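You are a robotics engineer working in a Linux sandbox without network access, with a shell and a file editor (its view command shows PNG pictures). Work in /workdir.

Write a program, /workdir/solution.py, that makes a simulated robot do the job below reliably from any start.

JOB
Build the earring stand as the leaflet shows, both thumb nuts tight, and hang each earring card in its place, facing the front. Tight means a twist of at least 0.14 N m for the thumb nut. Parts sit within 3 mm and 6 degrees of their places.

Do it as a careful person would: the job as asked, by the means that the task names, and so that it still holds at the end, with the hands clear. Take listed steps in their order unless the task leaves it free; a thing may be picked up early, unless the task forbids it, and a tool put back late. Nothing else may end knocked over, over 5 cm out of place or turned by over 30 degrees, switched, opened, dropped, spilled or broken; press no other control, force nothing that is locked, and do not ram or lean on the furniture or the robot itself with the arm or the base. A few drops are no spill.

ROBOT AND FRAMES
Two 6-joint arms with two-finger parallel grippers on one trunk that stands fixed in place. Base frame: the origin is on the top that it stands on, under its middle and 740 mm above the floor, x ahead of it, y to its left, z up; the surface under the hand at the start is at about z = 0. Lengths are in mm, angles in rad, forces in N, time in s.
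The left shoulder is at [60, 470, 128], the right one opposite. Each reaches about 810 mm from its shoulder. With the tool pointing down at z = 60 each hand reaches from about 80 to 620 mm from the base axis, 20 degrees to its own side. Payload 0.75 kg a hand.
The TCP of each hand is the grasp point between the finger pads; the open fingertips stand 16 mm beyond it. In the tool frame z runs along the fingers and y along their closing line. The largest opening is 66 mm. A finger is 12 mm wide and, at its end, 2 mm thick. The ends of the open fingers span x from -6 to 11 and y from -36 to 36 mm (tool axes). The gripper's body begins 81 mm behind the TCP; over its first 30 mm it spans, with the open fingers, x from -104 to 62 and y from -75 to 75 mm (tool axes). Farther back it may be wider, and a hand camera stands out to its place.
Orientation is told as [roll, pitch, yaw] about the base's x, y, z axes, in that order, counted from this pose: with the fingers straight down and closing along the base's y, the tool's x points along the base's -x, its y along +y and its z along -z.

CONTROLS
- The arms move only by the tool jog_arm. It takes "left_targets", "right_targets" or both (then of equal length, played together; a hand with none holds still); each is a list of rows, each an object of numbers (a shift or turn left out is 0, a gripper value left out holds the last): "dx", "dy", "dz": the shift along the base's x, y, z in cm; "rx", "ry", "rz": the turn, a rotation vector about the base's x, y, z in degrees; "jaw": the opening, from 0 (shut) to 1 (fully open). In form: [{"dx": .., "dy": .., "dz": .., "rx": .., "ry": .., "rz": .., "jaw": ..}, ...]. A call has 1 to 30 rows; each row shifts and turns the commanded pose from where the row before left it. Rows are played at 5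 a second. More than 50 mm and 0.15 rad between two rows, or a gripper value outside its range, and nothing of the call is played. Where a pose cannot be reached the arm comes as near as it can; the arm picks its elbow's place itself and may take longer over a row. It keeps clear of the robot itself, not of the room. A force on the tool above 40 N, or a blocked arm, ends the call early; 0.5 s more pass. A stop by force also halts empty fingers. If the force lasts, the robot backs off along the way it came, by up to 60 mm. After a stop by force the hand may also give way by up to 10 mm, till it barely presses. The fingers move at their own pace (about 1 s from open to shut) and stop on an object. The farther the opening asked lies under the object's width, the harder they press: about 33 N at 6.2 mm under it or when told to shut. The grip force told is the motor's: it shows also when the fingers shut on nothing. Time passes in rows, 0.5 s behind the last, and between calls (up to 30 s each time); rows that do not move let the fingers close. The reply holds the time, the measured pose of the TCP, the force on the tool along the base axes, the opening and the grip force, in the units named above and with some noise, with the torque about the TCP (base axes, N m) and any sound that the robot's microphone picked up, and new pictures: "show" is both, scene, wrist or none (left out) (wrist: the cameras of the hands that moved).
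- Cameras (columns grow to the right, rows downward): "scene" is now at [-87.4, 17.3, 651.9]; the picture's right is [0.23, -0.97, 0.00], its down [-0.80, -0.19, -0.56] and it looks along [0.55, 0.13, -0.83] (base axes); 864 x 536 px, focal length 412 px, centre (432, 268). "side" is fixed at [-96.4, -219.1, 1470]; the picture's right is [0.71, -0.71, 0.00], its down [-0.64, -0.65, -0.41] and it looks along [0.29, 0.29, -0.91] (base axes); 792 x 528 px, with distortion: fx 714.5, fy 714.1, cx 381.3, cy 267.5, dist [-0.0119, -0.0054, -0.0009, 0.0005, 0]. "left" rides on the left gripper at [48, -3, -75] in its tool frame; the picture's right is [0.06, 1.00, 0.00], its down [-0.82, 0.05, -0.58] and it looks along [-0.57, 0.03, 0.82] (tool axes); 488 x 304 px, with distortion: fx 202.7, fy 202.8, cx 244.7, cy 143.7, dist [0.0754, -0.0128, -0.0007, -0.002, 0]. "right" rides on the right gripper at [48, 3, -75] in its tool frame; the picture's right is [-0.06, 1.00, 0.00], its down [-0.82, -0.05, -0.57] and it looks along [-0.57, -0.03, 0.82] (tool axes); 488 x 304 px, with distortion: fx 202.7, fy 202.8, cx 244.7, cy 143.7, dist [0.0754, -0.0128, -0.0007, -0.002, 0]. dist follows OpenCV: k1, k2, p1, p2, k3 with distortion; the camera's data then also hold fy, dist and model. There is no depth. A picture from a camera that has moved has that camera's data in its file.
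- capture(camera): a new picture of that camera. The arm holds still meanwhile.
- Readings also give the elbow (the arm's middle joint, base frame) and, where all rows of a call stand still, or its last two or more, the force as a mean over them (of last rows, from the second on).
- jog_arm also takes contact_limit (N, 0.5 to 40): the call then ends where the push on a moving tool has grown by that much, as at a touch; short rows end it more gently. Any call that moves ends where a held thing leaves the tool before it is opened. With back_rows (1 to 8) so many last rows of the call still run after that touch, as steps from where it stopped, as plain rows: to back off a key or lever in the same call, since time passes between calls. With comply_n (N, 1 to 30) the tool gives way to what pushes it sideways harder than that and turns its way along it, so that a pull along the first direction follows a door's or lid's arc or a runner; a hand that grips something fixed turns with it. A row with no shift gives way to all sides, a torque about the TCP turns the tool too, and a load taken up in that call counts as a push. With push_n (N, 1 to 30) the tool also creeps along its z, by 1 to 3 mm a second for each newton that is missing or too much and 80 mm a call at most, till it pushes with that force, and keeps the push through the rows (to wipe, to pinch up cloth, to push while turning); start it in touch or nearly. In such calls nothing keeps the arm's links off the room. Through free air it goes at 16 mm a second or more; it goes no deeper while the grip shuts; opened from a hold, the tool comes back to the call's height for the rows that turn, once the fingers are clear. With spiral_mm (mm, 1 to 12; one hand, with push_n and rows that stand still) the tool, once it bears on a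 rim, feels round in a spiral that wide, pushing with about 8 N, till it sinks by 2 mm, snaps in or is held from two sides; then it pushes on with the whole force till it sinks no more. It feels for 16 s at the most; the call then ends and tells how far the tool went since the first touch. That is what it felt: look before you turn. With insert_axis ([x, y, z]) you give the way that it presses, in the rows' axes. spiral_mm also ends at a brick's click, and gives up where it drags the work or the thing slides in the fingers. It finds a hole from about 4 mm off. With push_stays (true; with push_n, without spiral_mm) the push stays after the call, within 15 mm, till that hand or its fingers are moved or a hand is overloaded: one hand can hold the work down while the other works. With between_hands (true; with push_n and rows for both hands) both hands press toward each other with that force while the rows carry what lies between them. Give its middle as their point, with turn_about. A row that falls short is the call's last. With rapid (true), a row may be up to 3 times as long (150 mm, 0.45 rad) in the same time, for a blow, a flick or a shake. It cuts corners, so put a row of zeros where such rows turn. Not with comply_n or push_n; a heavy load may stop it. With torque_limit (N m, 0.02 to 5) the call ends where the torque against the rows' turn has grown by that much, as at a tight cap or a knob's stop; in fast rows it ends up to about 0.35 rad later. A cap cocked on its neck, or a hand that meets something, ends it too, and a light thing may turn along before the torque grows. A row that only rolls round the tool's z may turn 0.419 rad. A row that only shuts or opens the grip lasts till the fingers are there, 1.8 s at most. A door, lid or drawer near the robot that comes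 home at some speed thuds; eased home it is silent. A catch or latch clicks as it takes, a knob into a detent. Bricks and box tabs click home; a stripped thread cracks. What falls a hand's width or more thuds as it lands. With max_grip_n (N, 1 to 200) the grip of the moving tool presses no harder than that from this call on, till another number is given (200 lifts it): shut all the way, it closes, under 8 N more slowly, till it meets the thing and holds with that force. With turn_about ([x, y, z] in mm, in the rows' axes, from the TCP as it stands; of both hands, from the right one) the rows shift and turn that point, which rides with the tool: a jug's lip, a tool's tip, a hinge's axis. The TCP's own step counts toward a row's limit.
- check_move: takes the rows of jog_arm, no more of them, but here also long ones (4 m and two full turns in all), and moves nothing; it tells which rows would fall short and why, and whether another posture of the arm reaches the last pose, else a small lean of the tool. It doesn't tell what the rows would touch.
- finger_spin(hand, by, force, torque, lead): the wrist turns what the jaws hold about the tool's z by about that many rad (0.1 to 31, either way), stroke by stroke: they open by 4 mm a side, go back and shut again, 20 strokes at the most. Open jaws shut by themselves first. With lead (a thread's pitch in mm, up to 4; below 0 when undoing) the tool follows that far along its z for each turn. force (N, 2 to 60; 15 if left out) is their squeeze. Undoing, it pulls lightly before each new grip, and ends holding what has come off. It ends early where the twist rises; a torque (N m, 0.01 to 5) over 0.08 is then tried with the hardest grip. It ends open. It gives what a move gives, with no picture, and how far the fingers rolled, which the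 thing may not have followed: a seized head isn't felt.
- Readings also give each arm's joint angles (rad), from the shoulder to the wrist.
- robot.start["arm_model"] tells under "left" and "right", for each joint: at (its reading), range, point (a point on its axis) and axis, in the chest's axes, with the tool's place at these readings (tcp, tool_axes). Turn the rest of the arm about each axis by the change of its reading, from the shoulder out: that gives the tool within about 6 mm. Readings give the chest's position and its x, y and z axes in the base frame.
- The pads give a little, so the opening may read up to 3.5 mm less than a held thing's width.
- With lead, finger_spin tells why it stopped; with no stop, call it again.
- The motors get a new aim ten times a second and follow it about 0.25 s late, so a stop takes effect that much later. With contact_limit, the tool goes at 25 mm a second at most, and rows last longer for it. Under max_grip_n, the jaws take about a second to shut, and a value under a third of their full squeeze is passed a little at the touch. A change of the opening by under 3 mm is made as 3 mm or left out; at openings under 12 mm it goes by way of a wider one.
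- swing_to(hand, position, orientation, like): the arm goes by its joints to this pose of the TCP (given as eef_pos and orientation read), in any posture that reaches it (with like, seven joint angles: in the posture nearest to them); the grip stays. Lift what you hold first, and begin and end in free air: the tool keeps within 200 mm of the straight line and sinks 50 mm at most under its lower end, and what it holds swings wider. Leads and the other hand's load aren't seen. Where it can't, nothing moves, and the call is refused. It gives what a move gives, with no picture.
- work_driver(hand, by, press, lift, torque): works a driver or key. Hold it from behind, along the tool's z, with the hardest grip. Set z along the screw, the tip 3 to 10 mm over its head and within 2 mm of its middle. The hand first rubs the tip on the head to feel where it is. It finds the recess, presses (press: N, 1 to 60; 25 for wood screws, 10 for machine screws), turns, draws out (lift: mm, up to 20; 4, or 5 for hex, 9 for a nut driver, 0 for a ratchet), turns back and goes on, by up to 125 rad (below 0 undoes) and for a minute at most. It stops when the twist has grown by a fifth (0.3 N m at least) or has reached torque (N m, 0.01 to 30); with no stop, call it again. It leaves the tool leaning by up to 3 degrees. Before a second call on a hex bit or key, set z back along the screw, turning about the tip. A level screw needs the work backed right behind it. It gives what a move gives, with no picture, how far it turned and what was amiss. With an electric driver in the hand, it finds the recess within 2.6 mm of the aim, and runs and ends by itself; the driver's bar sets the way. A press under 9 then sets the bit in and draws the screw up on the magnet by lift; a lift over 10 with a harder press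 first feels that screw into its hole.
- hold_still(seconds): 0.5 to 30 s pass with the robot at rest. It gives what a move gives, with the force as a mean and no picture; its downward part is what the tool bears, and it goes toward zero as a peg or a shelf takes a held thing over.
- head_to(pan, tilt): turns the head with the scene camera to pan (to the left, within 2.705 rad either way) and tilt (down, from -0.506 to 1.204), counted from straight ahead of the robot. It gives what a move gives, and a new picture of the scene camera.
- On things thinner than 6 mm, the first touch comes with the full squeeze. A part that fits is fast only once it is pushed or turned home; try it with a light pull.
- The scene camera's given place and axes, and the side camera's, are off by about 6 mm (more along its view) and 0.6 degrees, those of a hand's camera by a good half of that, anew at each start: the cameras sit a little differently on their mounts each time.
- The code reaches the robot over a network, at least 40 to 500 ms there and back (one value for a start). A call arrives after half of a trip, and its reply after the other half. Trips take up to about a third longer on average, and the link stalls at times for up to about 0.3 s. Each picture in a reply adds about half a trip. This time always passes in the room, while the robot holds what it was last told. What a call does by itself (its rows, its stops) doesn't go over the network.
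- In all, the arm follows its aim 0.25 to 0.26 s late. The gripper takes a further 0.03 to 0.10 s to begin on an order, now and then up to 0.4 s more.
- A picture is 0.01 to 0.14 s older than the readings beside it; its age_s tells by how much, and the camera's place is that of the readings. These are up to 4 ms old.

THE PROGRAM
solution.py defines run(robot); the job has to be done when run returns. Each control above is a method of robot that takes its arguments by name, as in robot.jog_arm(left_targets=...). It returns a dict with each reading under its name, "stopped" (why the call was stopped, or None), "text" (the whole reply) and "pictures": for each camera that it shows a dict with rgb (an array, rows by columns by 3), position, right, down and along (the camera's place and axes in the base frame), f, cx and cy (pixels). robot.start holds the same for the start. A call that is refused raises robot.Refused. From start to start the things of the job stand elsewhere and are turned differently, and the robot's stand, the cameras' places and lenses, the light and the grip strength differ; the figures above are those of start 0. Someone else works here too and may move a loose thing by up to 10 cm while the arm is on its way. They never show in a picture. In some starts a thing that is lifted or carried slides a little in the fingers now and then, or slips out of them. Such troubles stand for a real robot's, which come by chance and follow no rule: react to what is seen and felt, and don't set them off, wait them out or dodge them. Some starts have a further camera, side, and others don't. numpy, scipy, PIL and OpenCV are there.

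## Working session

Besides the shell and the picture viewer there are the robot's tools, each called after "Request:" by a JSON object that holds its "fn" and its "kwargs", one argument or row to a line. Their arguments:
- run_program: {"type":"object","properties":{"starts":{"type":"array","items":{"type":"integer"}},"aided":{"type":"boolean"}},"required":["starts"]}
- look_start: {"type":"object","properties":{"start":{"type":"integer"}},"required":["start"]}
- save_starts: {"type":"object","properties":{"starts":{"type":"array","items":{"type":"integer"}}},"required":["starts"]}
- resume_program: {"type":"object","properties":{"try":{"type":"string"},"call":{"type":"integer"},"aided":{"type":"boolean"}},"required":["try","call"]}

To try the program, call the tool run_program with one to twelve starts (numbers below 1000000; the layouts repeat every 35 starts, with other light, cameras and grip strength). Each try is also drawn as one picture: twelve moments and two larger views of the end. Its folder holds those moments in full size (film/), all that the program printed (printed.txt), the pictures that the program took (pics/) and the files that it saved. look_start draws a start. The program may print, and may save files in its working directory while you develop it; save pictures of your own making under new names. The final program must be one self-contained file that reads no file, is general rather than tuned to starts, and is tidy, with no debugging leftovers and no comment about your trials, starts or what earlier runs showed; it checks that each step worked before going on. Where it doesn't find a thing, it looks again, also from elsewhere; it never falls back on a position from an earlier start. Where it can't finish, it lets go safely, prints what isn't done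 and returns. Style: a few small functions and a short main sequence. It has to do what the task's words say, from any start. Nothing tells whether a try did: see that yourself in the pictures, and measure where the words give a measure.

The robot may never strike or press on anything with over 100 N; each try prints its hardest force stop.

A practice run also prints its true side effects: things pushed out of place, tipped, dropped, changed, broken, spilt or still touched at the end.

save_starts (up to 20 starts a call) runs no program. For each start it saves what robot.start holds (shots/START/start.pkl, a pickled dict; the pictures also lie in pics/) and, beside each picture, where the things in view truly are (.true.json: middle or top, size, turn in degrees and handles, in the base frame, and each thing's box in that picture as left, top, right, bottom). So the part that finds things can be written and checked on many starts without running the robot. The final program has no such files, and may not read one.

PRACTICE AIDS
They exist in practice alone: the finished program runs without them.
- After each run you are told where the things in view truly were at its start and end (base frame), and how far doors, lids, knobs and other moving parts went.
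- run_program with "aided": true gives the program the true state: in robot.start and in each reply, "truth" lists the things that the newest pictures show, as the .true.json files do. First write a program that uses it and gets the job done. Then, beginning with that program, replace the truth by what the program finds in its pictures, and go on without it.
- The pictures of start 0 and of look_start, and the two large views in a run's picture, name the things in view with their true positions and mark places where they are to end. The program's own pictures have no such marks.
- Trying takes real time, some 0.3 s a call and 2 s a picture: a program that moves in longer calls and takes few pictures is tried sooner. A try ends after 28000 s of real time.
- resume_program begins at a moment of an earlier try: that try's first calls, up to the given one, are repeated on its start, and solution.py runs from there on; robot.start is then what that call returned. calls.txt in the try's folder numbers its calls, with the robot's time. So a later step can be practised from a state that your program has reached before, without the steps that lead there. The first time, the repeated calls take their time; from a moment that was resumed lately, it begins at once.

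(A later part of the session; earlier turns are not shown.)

```bash
cd /workdir; cat src/d_arm.py src/e_world.py src/f_cell.py
```

```text
# ---------------------------------------------------------------- the arm

DOWN = np.diag([-1., 1, -1, 1])
CAMERA = pose((48, -3, -75)) @ from_vec(np.r_[0, 0, 0, np.radians([-28.06, -26.44, 83.61])])
TIP = pose((-4, 0, -15.3))  # from between the fingertips to the TCP
JOINTS = [0, 1, 3, 4, 5, 6]
BANDS = np.radians([0.2, 0.5, 0.4, 0.1, 0.12, 0.25])  # how far each joint stops short of its aim


class Trouble(Exception):
    """A step did not work."""


class Arm:
    """Moves an arm along paths of joint angles. It learns how far the joints sag and lag, and aims ahead by that."""

    def __init__(self, robot, hand):
        self.robot, self.hand = robot, hand
        model = robot.start["arm_model"][hand]
        chest = np.array(robot.start["chest position"])
        self.zero, self.range = np.array(model["at"])[JOINTS], np.array(model["range"])[JOINTS]
        self.axes, self.points = unit(np.array(model["axis"])[JOINTS]), np.array(model["point"])[JOINTS] + chest
        self.home = pose(model["tcp"] + chest)
        self.home[:3, :3] = Rotation.from_matrix(np.array(model["tool_axes"]).T).as_matrix()
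        self.shoulder = self.points[1]
        self.read(robot.start)
        self.lag = np.r_[np.zeros(6), np.radians([1, 0.5]), BANDS]
        self.doubt = np.diag(np.r_[np.zeros(6), np.radians([0.4, 0.3]), BANDS / 3] ** 2)
        self.restart()

    def chain(self, q):
        """The tool's pose at these joint angles, and how it shifts and turns with each of them."""
        r, t, axes, points = np.eye(3), np.zeros(3), [], []
        for axis, point, angle in zip(self.axes, self.points, q - self.zero):
            axes.append(r @ axis)
            points.append(r @ point + t)
            turn = cv2.Rodrigues(axis * angle)[0]
            r, t = r @ turn, t + r @ (point - turn @ point)
        m = np.eye(4)
        m[:3, :3], m[:3, 3] = r @ self.home[:3, :3], r @ self.home[:3, 3] + t
        return m, np.c_[np.cross(axes, m[:3, 3] - np.array(points)), axes].T

    def posture(self, tool):
        """The joint angles for a pose, with the elbow up."""
        out = tool[:3, 3] - self.shoulder
        swing = -np.arctan2(out[1], out[0])
        q = np.array([swing, 0.3, 1.3, 0, 1.5, swing + turn_about_z(tool @ DOWN)])
        for _ in range(14):
            m, jacobian = self.chain(q)
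            step = np.linalg.solve(jacobian, difference(tool, m))
            q = q + step * min(1, 0.5 / max(abs(step).max(), 1e-9))
            if abs(step).max() < 2e-3:
                return np.r_[q[:5], wrap(q[5])]
        raise Trouble("a pose is out of the arm's reach")

    def read(self, reply):
        self.reply, self.width = reply, reply[self.hand + "_grip_width"]
        self.q = self.posture(pose(reply[self.hand + "_eef_pos"], np.degrees(reply[self.hand + "_orientation"])) @ DOWN)

    def paced(self, waypoints, speed):
        """Joint angles, row by row, that lead through the waypoints, easing in and out."""
        waypoints = np.array([self.goal, *waypoints])
        places = np.array([self.chain(q)[0][:3, 3] for q in waypoints])
        times = np.maximum(norm(np.diff(places, axis=0), axis=1) / speed, abs(np.diff(waypoints, axis=0)).max(1) / 0.125)
        times = np.r_[0, np.cumsum(times + 1e-6)]
        count = int(np.ceil(times[-1] + min(times[-1], 2)))
        pace = np.minimum(np.minimum(np.arange(count) + 1, count - np.arange(count)), 3)
        return np.array([np.interp(np.cumsum(pace) / pace.sum() * times[-1], times, j) for j in waypoints.T]).T

    def lags(self, q):
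        """What each figure of the lag adds to the joints' aim: an offset of the command, sag and friction."""
        tool, jacobian = self.chain(q)
        axes, sag = np.eye(6), np.zeros((6, 2))
        axes[3:, 3:], sag[1, 0], sag[2, 1] = tool[:3, :3], jacobian[2, 1] / 500, jacobian[2, 2] / 300
        return np.c_[np.linalg.solve(jacobian, axes), sag, np.diag(self.way)]

    def restart(self):
        """At first, and after a stop, the arm is aimed about where it is."""
        self.goal, self.way, self.missed = self.q, np.zeros(6), np.zeros(6)
        self.lag[:6], self.doubt[:6], self.doubt[:, :6] = 0, 0, 0
        self.doubt[:6, :6] = spread(2.5, 0.7)
        self.command = self.chain(self.q + self.lags(self.q) @ self.lag)[0]

    def rows(self, path, nudge=0):
        """The rows that take the arm's goal along a path."""
        rows = []
        for q in path:
            moving = abs(q - self.goal) > 8e-4
            self.goal, self.way = np.where(moving, q, self.goal), np.where(moving, np.sign(q - self.goal), self.way)
            before, self.command = self.command, self.chain(self.goal + self.lags(self.goal) @ self.lag + nudge)[0]
            step = difference(self.command, before)
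            parts = int(max(norm(step[:3]) / 49, norm(step[3:]) / 0.148)) + 1
            rows += [row(step / parts) for _ in range(parts)]
        return rows

    def roll(self, angle, rate):
        """The rows that turn the last joint alone to this angle, by rate degrees each."""
        turn = self.chain(self.goal + self.lags(self.goal)[:, 6:] @ self.lag[6:])[1][3:, 5] * (angle - self.goal[5])
        self.command[:3, :3] = Rotation.from_rotvec(turn).as_matrix() @ self.command[:3, :3]
        self.goal, count = np.r_[self.goal[:5], angle], int(norm(turn) / np.radians(rate)) + 1
        return [row(np.r_[0, 0, 0, turn / count]) for _ in range(count)]

    def relax(self):
        """The rows that leave the arm resting where it is, pulling in no direction."""
        self.goal, self.way = self.q, np.zeros(6)
        return self.rows([self.q])

    def send(self, rows, **options):
        """Plays rows; tells whether they ran to their end."""
        rows = rows + [{}]
        for k in range(0, len(rows), 30):
            self.read(self.robot.jog_arm(**{self.hand + "_targets": rows[k:k + 30]}, **options))
            if self.reply["stopped"]:
                self.restart()
                return False
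        return True

    def follow(self, path, jaw=None, pressing=False, nudge=0):
        """Plays a path. When pressing, the aim stays beyond where the tool has come to rest."""
        start, rows = self.q, self.rows(path, nudge) or [{}]
        if jaw is not None:
            rows[len(rows) // 2].update(opening(jaw))
        if not self.send(rows):
            raise Trouble("a move was cut short: " + self.reply["stopped"])
        if not pressing:
            self.missed, h = wrap(self.goal - self.q), self.lags(self.goal)
            noise = np.where(abs(self.q - start) > 0.01, 0.0035, 0.01) + np.maximum(abs(self.missed) - 0.02, 0)
            gain = self.doubt @ h.T @ inv(h @ self.doubt @ h.T + np.diag(noise ** 2))
            self.lag, self.doubt = self.lag + gain @ (self.missed + nudge), self.doubt - gain @ h @ self.doubt
            self.doubt[:6, :6] += spread(0.15, 0.03)
            self.goal = self.q

    def grip(self, width):
        self.send([opening(width)])

    def twist(self):
        """The torque against a clockwise turn of the fingers."""
        return -self.chain(self.q)[0][:3, 2] @ self.reply[self.hand + "_torque"]


def row(step):
    return dict(zip(("dx", "dy", "dz", "rx", "ry", "rz"), np.r_[step[:3] / 10, np.degrees(step[3:])].tolist()))


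def opening(width):
    return {"jaw": min(width / 66, 1.)}


def difference(a, b):
    """The shift and the turn, along the base's axes, that take pose b to pose a."""
    return np.r_[a[:3, 3] - b[:3, 3], Rotation.from_matrix(a[:3, :3] @ b[:3, :3].T).as_rotvec()]


def turn_about_z(m):
    return np.arctan2(m[1, 0], m[0, 0])


def wrap(angle):
    return (angle + np.pi) % (2 * np.pi) - np.pi


def hand_at(tips, yaw=0, pitch=0, roll=0):
    """The tool's pose with the fingertips at a point, pointing down; at yaw 0 its camera is on the -x side."""
    return pose(tips, (roll, pitch, yaw)) @ DOWN @ TIP


def raised(m, height):
    return pose((0, 0, height)) @ m


# ---------------------------------------------------------------- where things are

class World:
    """A Kalman filter over the errors of the arm's readings, the hand camera's mount and the places of
    the three things that lie flat on the table. Every fit in a hand picture refines all of them."""

    OFFSET, FLEX, SHIFT, MOUNT, PLAY = slice(0, 6), slice(6, 8), slice(8, 11), slice(11, 17), slice(17, 26)
    FLAT = {"stand": slice(26, 29), "rack": slice(29, 32), "tray": slice(32, 35)}
    PLAY_SIZE = np.r_[np.radians([0.1, 0.1, 0.15, 0.4, 0.3, 0.2]), 0.5, 0.5, 0.7]

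    def __init__(self, arm):
        self.arm, self.x, self.seen_at = arm, np.zeros(35), arm.q
        self.cov = np.diag(np.r_[np.radians([1.5, 1.5, 2, 2, 3, 3, 0.5, 0.5]), [2] * 3, [3] * 3,
                                 np.radians([0.5] * 3), self.PLAY_SIZE, [1] * 9] ** 2)

    def put(self, name, m, mm, deg):
        s = self.FLAT[name]
        self.x[s] = m[0, 3], m[1, 3], turn_about_z(m)
        self.cov[s], self.cov[:, s] = 0, 0
        self.loosen(name, mm, deg)

    def loosen(self, name, mm, deg):
        self.cov[self.FLAT[name], self.FLAT[name]] += np.diag([mm, mm, np.radians(deg)]) ** 2

    def error(self, q, x):
        flex = np.r_[0, x[self.FLEX] * (np.sin(q[1]), np.sin(q[1] + q[2]) - 1), 0, 0, 0]
        return x[self.OFFSET] + x[self.PLAY][:6] + flex

    def shift(self, x):
        return pose(x[self.SHIFT] + x[self.PLAY][6:])

    def tool_at(self, q, x=None):
        x = self.x if x is None else x
        return self.shift(x) @ self.arm.chain(q + self.error(q, x))[0]

    def joints(self, tool):
        """What the joints read when the tool truly is at this pose."""
        q = self.arm.posture(inv(self.shift(self.x)) @ tool)
        q -= self.error(q - self.error(q, self.x), self.x)
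        if q[2] < 0.36 or (q[:5] < self.arm.range[:5, 0]).any() or (q[:5] > self.arm.range[:5, 1] - 0.02).any():
            raise Trouble("a pose is out of the arm's reach")
        return np.r_[q[:5], wrap(q[5])]

    def where(self, name="tool", x=None):
        x = self.x if x is None else x
        if name == "table":
            return np.eye(4)
        if name in self.FLAT:
            v = x[self.FLAT[name]]
            return from_vec([v[0], v[1], 0, 0, 0, v[2]])
        tool = self.tool_at(self.arm.q, x)
        return tool if name == "tool" else tool @ from_vec(x[self.MOUNT]) @ CAMERA

    def seen(self, name, x=None):
        return inv(self.where("camera", x)) @ self.where(name, x)

    def forget_play(self):
        keep = np.ones(len(self.x))
        keep[self.PLAY] = 0.97 * np.exp(-abs(self.arm.q - self.seen_at).max() / 0.4)
        self.x, self.cov, self.seen_at = self.x * keep, self.cov * np.outer(keep, keep), self.arm.q
        self.cov[self.PLAY, self.PLAY] += np.diag((1 - keep[self.PLAY] ** 2) * self.PLAY_SIZE ** 2)

    def doubt(self, name):
        guess = self.seen(name)
        h = np.array([to_vec(inv(guess) @ self.seen(name, self.x + d)) for d in np.eye(len(self.x)) * 1e-5]).T * 1e5
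        return guess, h, h @ self.cov @ h.T + spread(0.1, 0.04)

    def observe(self, view, name, shape, others, least=0.45):
        guess, h, cov = self.doubt(name)
        fit = Fit(view, shape, guess, cov, others)
        if fit.share >= least:
            gain = self.cov @ h.T @ inv(cov)
            self.x = self.x + gain @ to_vec(inv(guess) @ fit.pose)
            self.cov = self.cov - gain @ (cov - fit.cov) @ gain.T
        return fit


# ---------------------------------------------------------------- the hand among the parts

class Part:
    """A thing with its pose in a frame: the stand, the rack, the tray, the table or the tool."""

    def __init__(self, name, shape, frame, at=np.eye(4)):
        self.name, self.shape, self.frame, self.at = name, shape, frame, at
        lines = [edge[:2] for edge in shape.edges]
        for corners, _, _ in shape.faces:
            if len(corners) == 4:
                lines += list(np.linspace(corners[:2], corners[:1:-1], int(norm(corners[2] - corners[1]) / 25) + 1))
        points = np.concatenate([np.linspace(a, b, int(norm(b - a) / 12) + 2) for a, b in lines])
        self.outline = points[np.unique(np.round(points / 4), axis=0, return_index=True)[1]]


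class Cell:
    """The left arm, its camera and all the parts."""

    def __init__(self, robot):
        self.robot, self.arm = robot, Arm(robot, "left")
        self.world, self.parts, self.view = World(self.arm), [], None

    def add(self, *part):
        self.parts.append(Part(*part))
        return self.parts[-1]

    def where(self, part):
        return self.world.where(part.frame) @ part.at

    def within(self, part, frame):
        return inv(self.world.where(frame)) @ self.where(part)

    def hand_over(self, part, frame):
        part.at, part.frame = self.within(part, frame), frame

    def bodies(self, parts):
        frames = {frame: self.world.seen(frame) for frame in {part.frame for part in parts}}
        return [(fingers(self.arm.width), self.world.seen("tool"))] + [(p.shape, frames[p.frame] @ p.at) for p in parts]

    def look(self, *frames):
        """Takes a hand picture and refines the places of these frames; tells how well each was seen."""
        self.view = View(self.robot.capture(camera="left")["pictures"]["left"])
        self.world.forget_play()
        return [self.observe(frame) for frame in frames]

    def observe(self, frame):
        self.view.pose = self.world.where("camera")
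        if frame == "tool":
            return self.world.observe(self.view, frame, fingers(self.arm.width, RUBBER), []).share
        shape = sum((part.shape.at(part.at) for part in self.parts if part.frame == frame), Shape())
        return self.world.observe(self.view, frame, shape, self.bodies([p for p in self.parts if p.frame != frame])).share

    def track(self, frame):
        """Takes a hand picture in which this frame has to be found, though it may have shifted."""
        self.look()
        for mm, deg in ((1.5, 0.5), (4, 1.5), (10, 4)):
            self.world.loosen(frame, mm, deg)
            if self.observe(frame) >= 0.45:
                return
        raise Trouble(f"the {frame} is not where it was")

    def seize(self, part, width):
        """Shuts the fingers on a part that is this thick."""
        opened = self.arm.width
        self.arm.grip(0)
        if abs(self.arm.width - width) > 1.5:
            self.arm.grip(opened)
            raise Trouble(f"the {part.name} is not between the fingers")
        self.hand_over(part, "tool")

    def locate(self, part, cov, least=0.45):
        """Refines a part's pose within its frame from the last picture."""
        frame, self.view.pose = self.world.seen(part.frame), self.world.where("camera")
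        fit = Fit(self.view, part.shape, frame @ part.at, cov, self.bodies([p for p in self.parts if p is not part]))
        if fit.share >= least:
            part.at = inv(frame) @ fit.pose
        return fit.share >= least

    def straight(self, target, end):
        """Poses along the straight way from the arm's goal to a target with the joint angles end."""
        start, here = self.arm.goal, self.world.tool_at(self.arm.goal)[:3, 3]
        count = int(max(norm(target[:3, 3] - here) / 20, abs(end - start).max() / 0.2)) + 1
        poses = []
        for share in np.linspace(0, 1, count + 1):
            poses.append(self.world.tool_at(start + share * (end - start)))
            poses[-1][:3, 3] = here + share * (target[:3, 3] - here)
        return poses

    def leaning(self, tool):
        """The pose itself or, where it is out of reach, with the fingers leant outward; and its joint angles."""
        tips = tool @ inv(TIP)
        axis = unit(np.cross(tips[:3, 3] - self.arm.shoulder, (0, 0, 1)))
        for lean in np.radians(np.arange(0, 40, 3)):
            leant = from_vec(np.r_[0, 0, 0, axis * lean]) @ tips
            leant[:3, 3] = tips[:3, 3]
            try:
                return leant @ TIP, self.world.joints(leant @ TIP)
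            except Trouble:
                continue
        raise Trouble("a pose is out of the arm's reach")

    def play(self, poses, speed, **options):
        path = np.array([self.arm.goal] + [self.leaning(m)[1] for m in poses])
        path[:, 5] = np.clip(np.unwrap(path[:, 5]), *(self.arm.range[5] * 0.997))
        self.arm.follow(self.arm.paced(path[1:], speed), **options)

    def go(self, *targets, speed=15, **options):
        """Short straight moves through the targets."""
        poses = [self.world.tool_at(self.arm.goal)]
        for target in targets:
            start, step = poses[-1], to_vec(inv(poses[-1]) @ target)
            count = int(max(norm(step[:3]) / 20, norm(step[3:]) / 0.2)) + 1
            poses += [start @ from_vec(step * (k + 1) / count) for k in range(count)]
        self.play(poses[1:], speed, **options)

    def settle(self, target, mm, tries=3):
        """Goes to the target, and again until the tool rests within mm of it."""
        nudge = 0
        for _ in range(tries):
            self.go(target, nudge=nudge)
            if norm(difference(target, self.world.where())[:3] * (1, 1, 0.6)) < mm:
                return
            nudge = nudge + np.clip(0.4 * self.arm.missed, -0.003, 0.003)

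    def hand_columns(self, width):
        """The underside of the hand and its load, as points in the tool frame with a radius each."""
        columns = [(52, 0, -62, 28), (-76, 0, -81, 38), (0, 0, -81, 40)]
        for s in (-1, 1):
            columns += [(4, s * width / 2, 15, 8), (0, s * (width / 2 + 8), -8, 16), (0, s * (width / 2 + 14), -32, 22),
                        (0, s * (width / 2 + 17), -56, 28), (0, s * 50, -81, 35)]
        load = [np.c_[place(p.at, p.outline), np.zeros(len(p.outline))] for p in self.parts if p.frame == "tool"]
        return np.concatenate([columns, *load])

    def obstacles(self, but=()):
        points = np.concatenate([place(self.where(p), p.outline) for p in self.parts if p.frame != "tool" and p not in but])
        return points, cKDTree(points[:, :2])

    def lift_needed(self, tool, columns, obstacles, margin):
        """How far the tool must rise to pass over everything within the margin."""
        points, tree = obstacles
        under = place(tool, columns[:, :3])
        near = tree.query_ball_point(under[:, :2], columns[:, 3] + margin)
        return max(points[k, 2].max(initial=0) - z for k, z in zip(near, under[:, 2]))

    def travel(self, target, jaw=None, **options):
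        """Goes to the target over everything that stands in the way: straight up, across, straight down."""
        poses = self.straight(*self.leaning(target))
        columns, obstacles = self.hand_columns(max(self.arm.width, jaw or 0)), self.obstacles()
        need = np.array([m[2, 3] + max(self.lift_needed(m, columns, obstacles, 20) + 18, 0) for m in poses])
        need = np.maximum(need, np.maximum(np.r_[need[1:], 0], np.r_[0, need[:-1]]))
        need = np.minimum(np.maximum.accumulate(need), np.maximum.accumulate(need[::-1])[::-1])
        up, down = ([raised(poses[k], z) for z in np.arange(0, need[k] - poses[k][2, 3], 25)] for k in (0, -1))
        across = [raised(m, z - m[2, 3]) for m, z in zip(poses, need)]
        self.play(up[1:] + across + down[::-1], 38, jaw=jaw, **options)

    def awkwardness(self, tool, width, but=()):
        """A mark for a pose: the lean that it needs, a wrist near its limit and a lack of room count against it."""
        try:
            leant, q = self.leaning(tool)
        except Trouble:
            return 100
        columns, obstacles = self.hand_columns(width), self.obstacles(but)
        cramped = sum(self.lift_needed(leant, columns, obstacles, margin) > 0 for margin in (-4, 0, 3, 6, 10, 15))
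        strained = 12 * max(0.65 - q[2], 0) + 40 * max(abs(q[5]) - 2.8, 0) + abs(q[5]) / 9
        return np.degrees(norm(difference(leant, tool)[3:])) + 3 * cramped + strained

    def carrying(self, part, target):
        """The tool's pose that puts the held part at the target."""
        return target @ inv(part.at)
```

```bash
cd /workdir; cat src/g_survey.py src/h_sides.py src/i_nuts.py src/j_bars.py
```

```text
# ---------------------------------------------------------------- finding things

TRAY_ROWS = [("black", "cream", "teal"), ("cream", "pink", "black"), ("black", "teal", "pink")]
WORK_MIDDLE, WORK_REACH = np.array([310, 220]), 330


def tray_slot(column, row):
    return pose((56 * (column - 1), 56 * (row - 1), 6), (-4, 0, 0)) @ pose((0, 3.15, 48.4))


def list_parts(cell):
    cell.add("base", BASE, "stand")
    cell.add("rack", RACK, "rack")
    cell.add("tray", TRAY, "tray")
    for x in (0, -40):
        cell.add("side", SIDE, "rack", pose((x, -2, 16)))
    for x in (114, 88, 62):
        cell.add("rail", RAIL, "rack", pose((x, -8, 22), (0, 0, 90)))
    cell.add("sign", SIGN, "rack", pose((36, -8, 22), (0, 0, 90)))
    for row, colours in enumerate(TRAY_ROWS):
        for column, colour in enumerate(colours):
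            cell.add(colour, CARDS[colour], "tray", tray_slot(column, row))


def clear_view(arm, position):
    """Takes a hand up and out of the head camera's way."""
    here = arm.chain(arm.q)[0]
    above = pose((*here[:2, 3], max(here[2, 3], 230))) @ DOWN
    arm.follow(arm.paced([arm.posture(above), arm.posture(pose(position) @ DOWN)], 38), jaw=66)


def head_view(cell, pan=0.35):
    reply = cell.robot.head_to(pan=pan, tilt=0.98)
    cell.arm.read(reply)
    return View(reply["pictures"]["scene"])


def shape_of(cell, frame):
    return sum((part.shape.at(part.at) for part in cell.parts if part.frame == frame), Shape())


def seen_from(cell, view, but=None):
    return [(p.shape, inv(view.pose) @ cell.where(p)) for p in cell.parts if p.frame != but]


def find_nuts(cell, view, centre, reach):
    maps = edge_maps(view, seen_from(cell, view))
    return candidates(view, maps, NUT_FAR, pose((*centre, 0)), reach, [0])


def looking_at(point, distance, azimuth, elevation):
    """The tool's pose from which the hand camera has a point in the free part of its picture."""
    ray = pose(rpy=(0, elevation, azimuth))[:3, 0]
    tool = pose(rpy=(0, elevation - 75, azimuth)) @ DOWN
    return pose(point - ray * distance - tool[:3, :3] @ CAMERA[:3, 3]) @ tool


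def survey(cell):
    list_parts(cell)
    clear_view(Arm(cell.robot, "right"), (330, -450, 240))
    clear_view(cell.arm, (200, 640, 270))
    view = head_view(cell)
    for frame, centre in (("stand", (320, 200)), ("rack", (350, 470)), ("tray", (400, 0))):
        m = find(view, shape_of(cell, frame), centre, 190, [], 1.0)
        if m is None:
            raise Trouble(f"the {frame} is not to be seen")
        cell.world.put(frame, m, 8, 1.5)
    for m in find_nuts(cell, view, (270, 60), 180)[:2]:
        cell.add("nut", NUT, "table", m)
    m = candidates(view, edge_maps(view, seen_from(cell, view)), LEAFLET, pose((500, 200, 0), (0, 0, -90)), 130, [0])[0]
    cell.add("leaflet", LEAFLET, "table", view.pose @ Fit(view, LEAFLET, inv(view.pose) @ m, spread((10, 15, 2), (5, 0.3, 3)), seen_from(cell, view)).pose)
    middle = cell.world.where("stand")[:3, 3]
    for azimuth, jaw, frames in ((0, 66, ("tool", "stand", "rack", "tray")), (50, 35, ("tool", "stand", "rack")),
                                 (-70, 66, ("stand", "tray"))):
        cell.travel(looking_at(middle, 250, azimuth, 72), jaw=jaw)
        cell.look(*frames)


# ---------------------------------------------------------------- the steps

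SIDE_GRIP = hand_at((0, -37, 42), 90, -4)


def in_hand(part):
    """The doubt of a held part's pose: it can slide and swivel between the pads."""
    return moved(spread((2, 0.4, 2), (0.5, 2.5, 0.7)), inv(part.at) @ inv(TIP))


def take_side(cell, side):
    cell.travel(raised(cell.where(side) @ SIDE_GRIP, 32), jaw=32)
    cell.track("rack")
    cell.locate(side, spread(1, 1))
    cell.settle(cell.where(side) @ SIDE_GRIP, 2.5)
    cell.seize(side, 5.2)
    cell.go(raised(cell.world.where(), 25))


def seat_side(cell, side, x):
    def at(dx, dy, height, turn=0):
        target = pose((x + dx, STUD_Y + dy, TOP + height), (0, 0, turn)) @ pose((0, -STUD_Y, 0))
        return cell.carrying(side, cell.world.where("stand") @ target)

    def height():
        return place(cell.within(side, "stand"), (0, STUD_Y, 0))[2] - TOP

    cell.travel(at(-np.sign(x) * 18, -12, 28))
    for _ in range(8):
        cell.track("stand")
        cell.locate(side, in_hand(side))
        cell.settle(at(0, 0, 22), 1.2)
        cell.go(at(0, 0, 12), speed=5, pressing=True)
        if height() < 15:
            cell.go(at(0, 0, 5), speed=5, pressing=True)
            if height() > 7:
                cell.go(*[at(0, 0, 5, turn) for turn in (1.5, -1.5, 0)], speed=2, pressing=True)
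        if height() < 7:
            cell.go(at(0, 0, -2), speed=5, pressing=True)
            if height() < 2.5:
                break
        cell.go(at(0, 0, 26), at(-np.sign(x) * 18, -12, 28))
    else:
        raise Trouble("a side does not go onto its stud")
    cell.go(at(0, 0, 0), pressing=True)
    cell.arm.grip(24)
    side.frame, side.at = "stand", pose((x, 0, TOP))
    cell.go(raised(cell.world.where(), 30))




NUT_GRIP = hand_at((-2.5, 0, 5))


def spot_nut(cell, nut, reach):
    """Finds a loose nut in the last picture, within reach of where it should lie."""
    expected = nut.at
    maps = edge_maps(cell.view, cell.bodies([part for part in cell.parts if part is not nut]))
    for nut.at in candidates(cell.view, maps, NUT, pose(expected[:3, 3] * (1, 1, 0)), reach, [0])[:2]:
        if cell.locate(nut, spread((1.5, 1.5, 0.5), 0.1), 0.4):
            return
    nut.at = expected
    raise Trouble("a nut is not where it was")


def take_nut(cell, nut):
    def grip():
        grips = [(pose(nut.at[:3, 3], (0, 0, yaw)) @ hand_at((-2.5, 0, 5), 0, pitch), pitch)
                 for yaw in range(0, 360, 20) for pitch in (0, 8)]
        return min(grips, key=lambda g: cell.awkwardness(g[0], 40, [nut]) + g[1] / 2)[0]

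    cell.travel(raised(grip(), 40), jaw=40)
    cell.look("tool", "stand", "tray")
    spot_nut(cell, nut, 30)
    target = inv(nut.at) @ grip()
    cell.travel(raised(nut.at @ target, 15))
    cell.look("tool")
    spot_nut(cell, nut, 8)
    cell.settle(nut.at @ target, 1.2)
    nut.at[:3, :3] = pose(rpy=(0, 0, np.degrees(turn_about_z(cell.world.where() @ DOWN))))[:3, :3]
    cell.seize(nut, 20.5)
    cell.go(raised(cell.world.where(), 25))


def stroke_ends(cell, x):
    """The hand's turns, in the stand's frame, between which it can turn a nut without touching the side."""
    middle = cell.leaning(cell.world.where("stand") @ hand_at((x, STUD_Y, 29), -90))[1][5]
    return np.degrees(np.clip(middle + np.radians([40, -40]), -3, 3) - middle) - 90


def start_nut(cell, nut, x):
    first, last = stroke_ends(cell, x)

    def at(height, turn=first, back=0):
        return cell.carrying(nut, cell.world.where("stand") @ pose((x, STUD_Y, height), (0, 0, turn)) @ pose((back, 0, 0)))

    for _ in range(6):
        cell.travel(at(46, back=12))
        cell.track("stand")
        cell.locate(nut, spread((1.5, 0.5, 1), 1))
        cell.settle(at(37), 1.2)
        cell.go(at(27), speed=4, pressing=True)
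        if cell.within(nut, "stand")[2, 3] < 30.5:
            break
    else:
        raise Trouble("a nut does not go onto its stud")
    cell.go(at(27, last), pressing=True)
    cell.arm.grip(32)
    nut.frame, nut.at = "stand", pose((x, STUD_Y, 28))


def centre_on_nut(cell, nut, x, turn, offset):
    """Brings the open fingers round a nut on its stud, the middle of the pads by offset beside its axis."""
    def at():
        return cell.world.where("stand") @ pose((x, STUD_Y, TOP + FOOT), (0, 0, turn)) @ hand_at((-offset, 0, 4))

    cell.arm.grip(32)
    cell.go(at())
    cell.track("stand")
    cell.locate(nut, spread((0.3, 0.3, 2), 0.1))
    cell.settle(at(), 1.3)
    cell.arm.send(cell.arm.relax())
    return cell.arm.goal[5]


def run_nut_down(cell, nut, x):
    """Turns a nut stroke by stroke until it resists; tells the twist that the wrist reads without a load."""
    arm, (first, last), free = cell.arm, stroke_ends(cell, x), []
    while len(free) * (first - last) < 11 * 360:
        start = centre_on_nut(cell, nut, x, first, 2.5)
        for _ in range(8):
            arm.send([opening(32), *arm.roll(start, 22), {}, opening(0)])
            if not arm.send(arm.roll(start + np.radians(last - first), 12), torque_limit=0.12):
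                return np.median(free)
            free.append(arm.twist())
            if arm.width < 19.7:
                break
    raise Trouble("a nut does not take to its thread")


def tighten_nut(cell, nut, x):
    arm, (first, last) = cell.arm, stroke_ends(cell, x)
    free = run_nut_down(cell, nut, x)
    for offset in (0, 0, 2.5, -2):
        start = centre_on_nut(cell, nut, x, (first + last) / 2 + 12, offset)
        arm.grip(0)
        twists = []
        for angle in start - np.radians(np.arange(3, 28, 3)):
            arm.send(arm.roll(angle, 2))
            twists.append((round(arm.twist() - free, 2), arm.width))
            if np.mean([t[0] for t in twists[-2:]]) > 0.3:
                break
        print(cell.robot.n, "FINAL", offset, round(free, 2), arm.reply["left_finger_force"], *["%.2f/%.1f" % t for t in twists])
    arm.grip(32)
    nut.at = pose((x, STUD_Y, TOP + FOOT))
    cell.go(raised(cell.world.where(), 20))
    cell.track("stand")


HALF_TURN = pose(rpy=(0, 0, 180))


def inspect(cell, point, distance=170):
    """Looks at a point of the stand from the front or from the back, whichever is easier."""
    views = [cell.world.where("stand") @ looking_at(np.array(point), distance, azimuth + aside, elevation)
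             for azimuth in (90, -90) for aside, elevation in ((0, 45), (20, 45), (-20, 45), (0, 55), (0, 65))]
    cell.travel(min(zip(views, [0, 1, 1, 2, 4] * 2), key=lambda view: cell.awkwardness(view[0], 66) + view[1])[0], jaw=66)
    cell.track("stand")


def bar_grip(cell, bar, seat):
    """The easiest way to take a bar and to seat it: its pose, the grip and its place, each either way round."""
    top, ways = bar.outline[:, 2].max(), []
    work = [part for part in cell.parts if part.frame != "table"]
    for pitch in (0, -6, 6, -12, 12):
        grip = hand_at((55, 0, top - 8), 180, pitch)
        taking = [(cell.awkwardness(cell.where(bar) @ m @ grip, 0, work), m) for m in (np.eye(4), HALF_TURN)]
        seating = [(cell.awkwardness(cell.world.where("stand") @ raised(seat @ m @ grip, 20), 0, work), m)
                   for m in (np.eye(4), HALF_TURN)]
        (a, turn), (b, way) = (min(marks, key=lambda mark: mark[0]) for marks in (taking, seating))
        ways.append((a + b + abs(pitch) / 4, bar.at @ turn, grip, seat @ way))
    return min(ways, key=lambda way: way[0])[1:]


def take_bar(cell, bar, grip):
    aside = pose((1.5, 0, 0))
    cell.travel(raised(cell.where(bar) @ grip, 22), jaw=14)
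    cell.track("rack")
    cell.locate(bar, spread((1.5, 0.4, 0.3), (2, 0.1, 0.2)))
    target = cell.world.where("rack") @ aside @ bar.at @ grip
    cell.settle(raised(target, 12), 1.5)
    cell.settle(target, 2)
    cell.seize(bar, 2.3)
    cell.go(raised(cell.world.where(), 20))


def bar_in_hand(bar):
    return moved(spread((1.5, 0.7, 1), (1, 1.2, 0.6)), inv(bar.at) @ inv(TIP))


def end_heights(cell, bar, seat):
    return place(inv(seat) @ cell.within(bar, "stand"), [(SIDE_X, 0, 0), (-SIDE_X, 0, 0)])[:, 2]


def seat_bar(cell, bar, seat):
    """Works the end under the camera into its notch, and lets the other end down beside or into its own."""
    def at(height, shift=0):
        tilt = pose((SIDE_X, shift, height), (0, 3.2, 0))
        return cell.carrying(bar, cell.world.where("stand") @ seat @ tilt @ pose((-SIDE_X, 0, 0)))

    def see():
        cell.track("stand")
        cell.locate(bar, bar_in_hand(bar))

    cell.travel(at(24))
    for _ in range(6):
        see()
        cell.settle(at(15), 1.2)
        cell.go(at(9), *[at(8 - k, shift) for k, shift in enumerate((0, 1.5, -1.5, 2, -2, 0))], at(0),
                speed=2, pressing=True)
        see()
        if end_heights(cell, bar, seat)[0] < 4:
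            break
        cell.go(at(24))
    else:
        raise Trouble(f"the {bar.name} does not go into its notch")
    cell.arm.grip(14)
    bar.frame, bar.at = "stand", seat


def nudge_bar(cell, bar, seat, grip):
    """Sweeps the bar's far end over its notch with open fingers, until it has dropped in."""
    def at(x, y=0):
        return cell.world.where("stand") @ seat @ pose((x - 55, y, 0)) @ grip

    for sweep in (8, 9, 10):
        cell.go(at(0), at(-50))
        cell.go(at(-50, sweep), at(-50, -sweep), at(-50), speed=3, pressing=True)
        cell.go(raised(at(-50), 25))
        inspect(cell, place(seat, (0, 0, 10)))
        seen = cell.locate(bar, spread((0.5, 0.3, 3), (1.5, 1.5, 0.1)))
        highest, bar.at = end_heights(cell, bar, seat).max(), seat
        if seen and highest < 2.5:
            return
        cell.travel(raised(at(0), 20), jaw=14)
        cell.track("stand")
        cell.settle(raised(at(0), 15), 1.5)
    raise Trouble(f"the {bar.name} does not sit in both notches")
```

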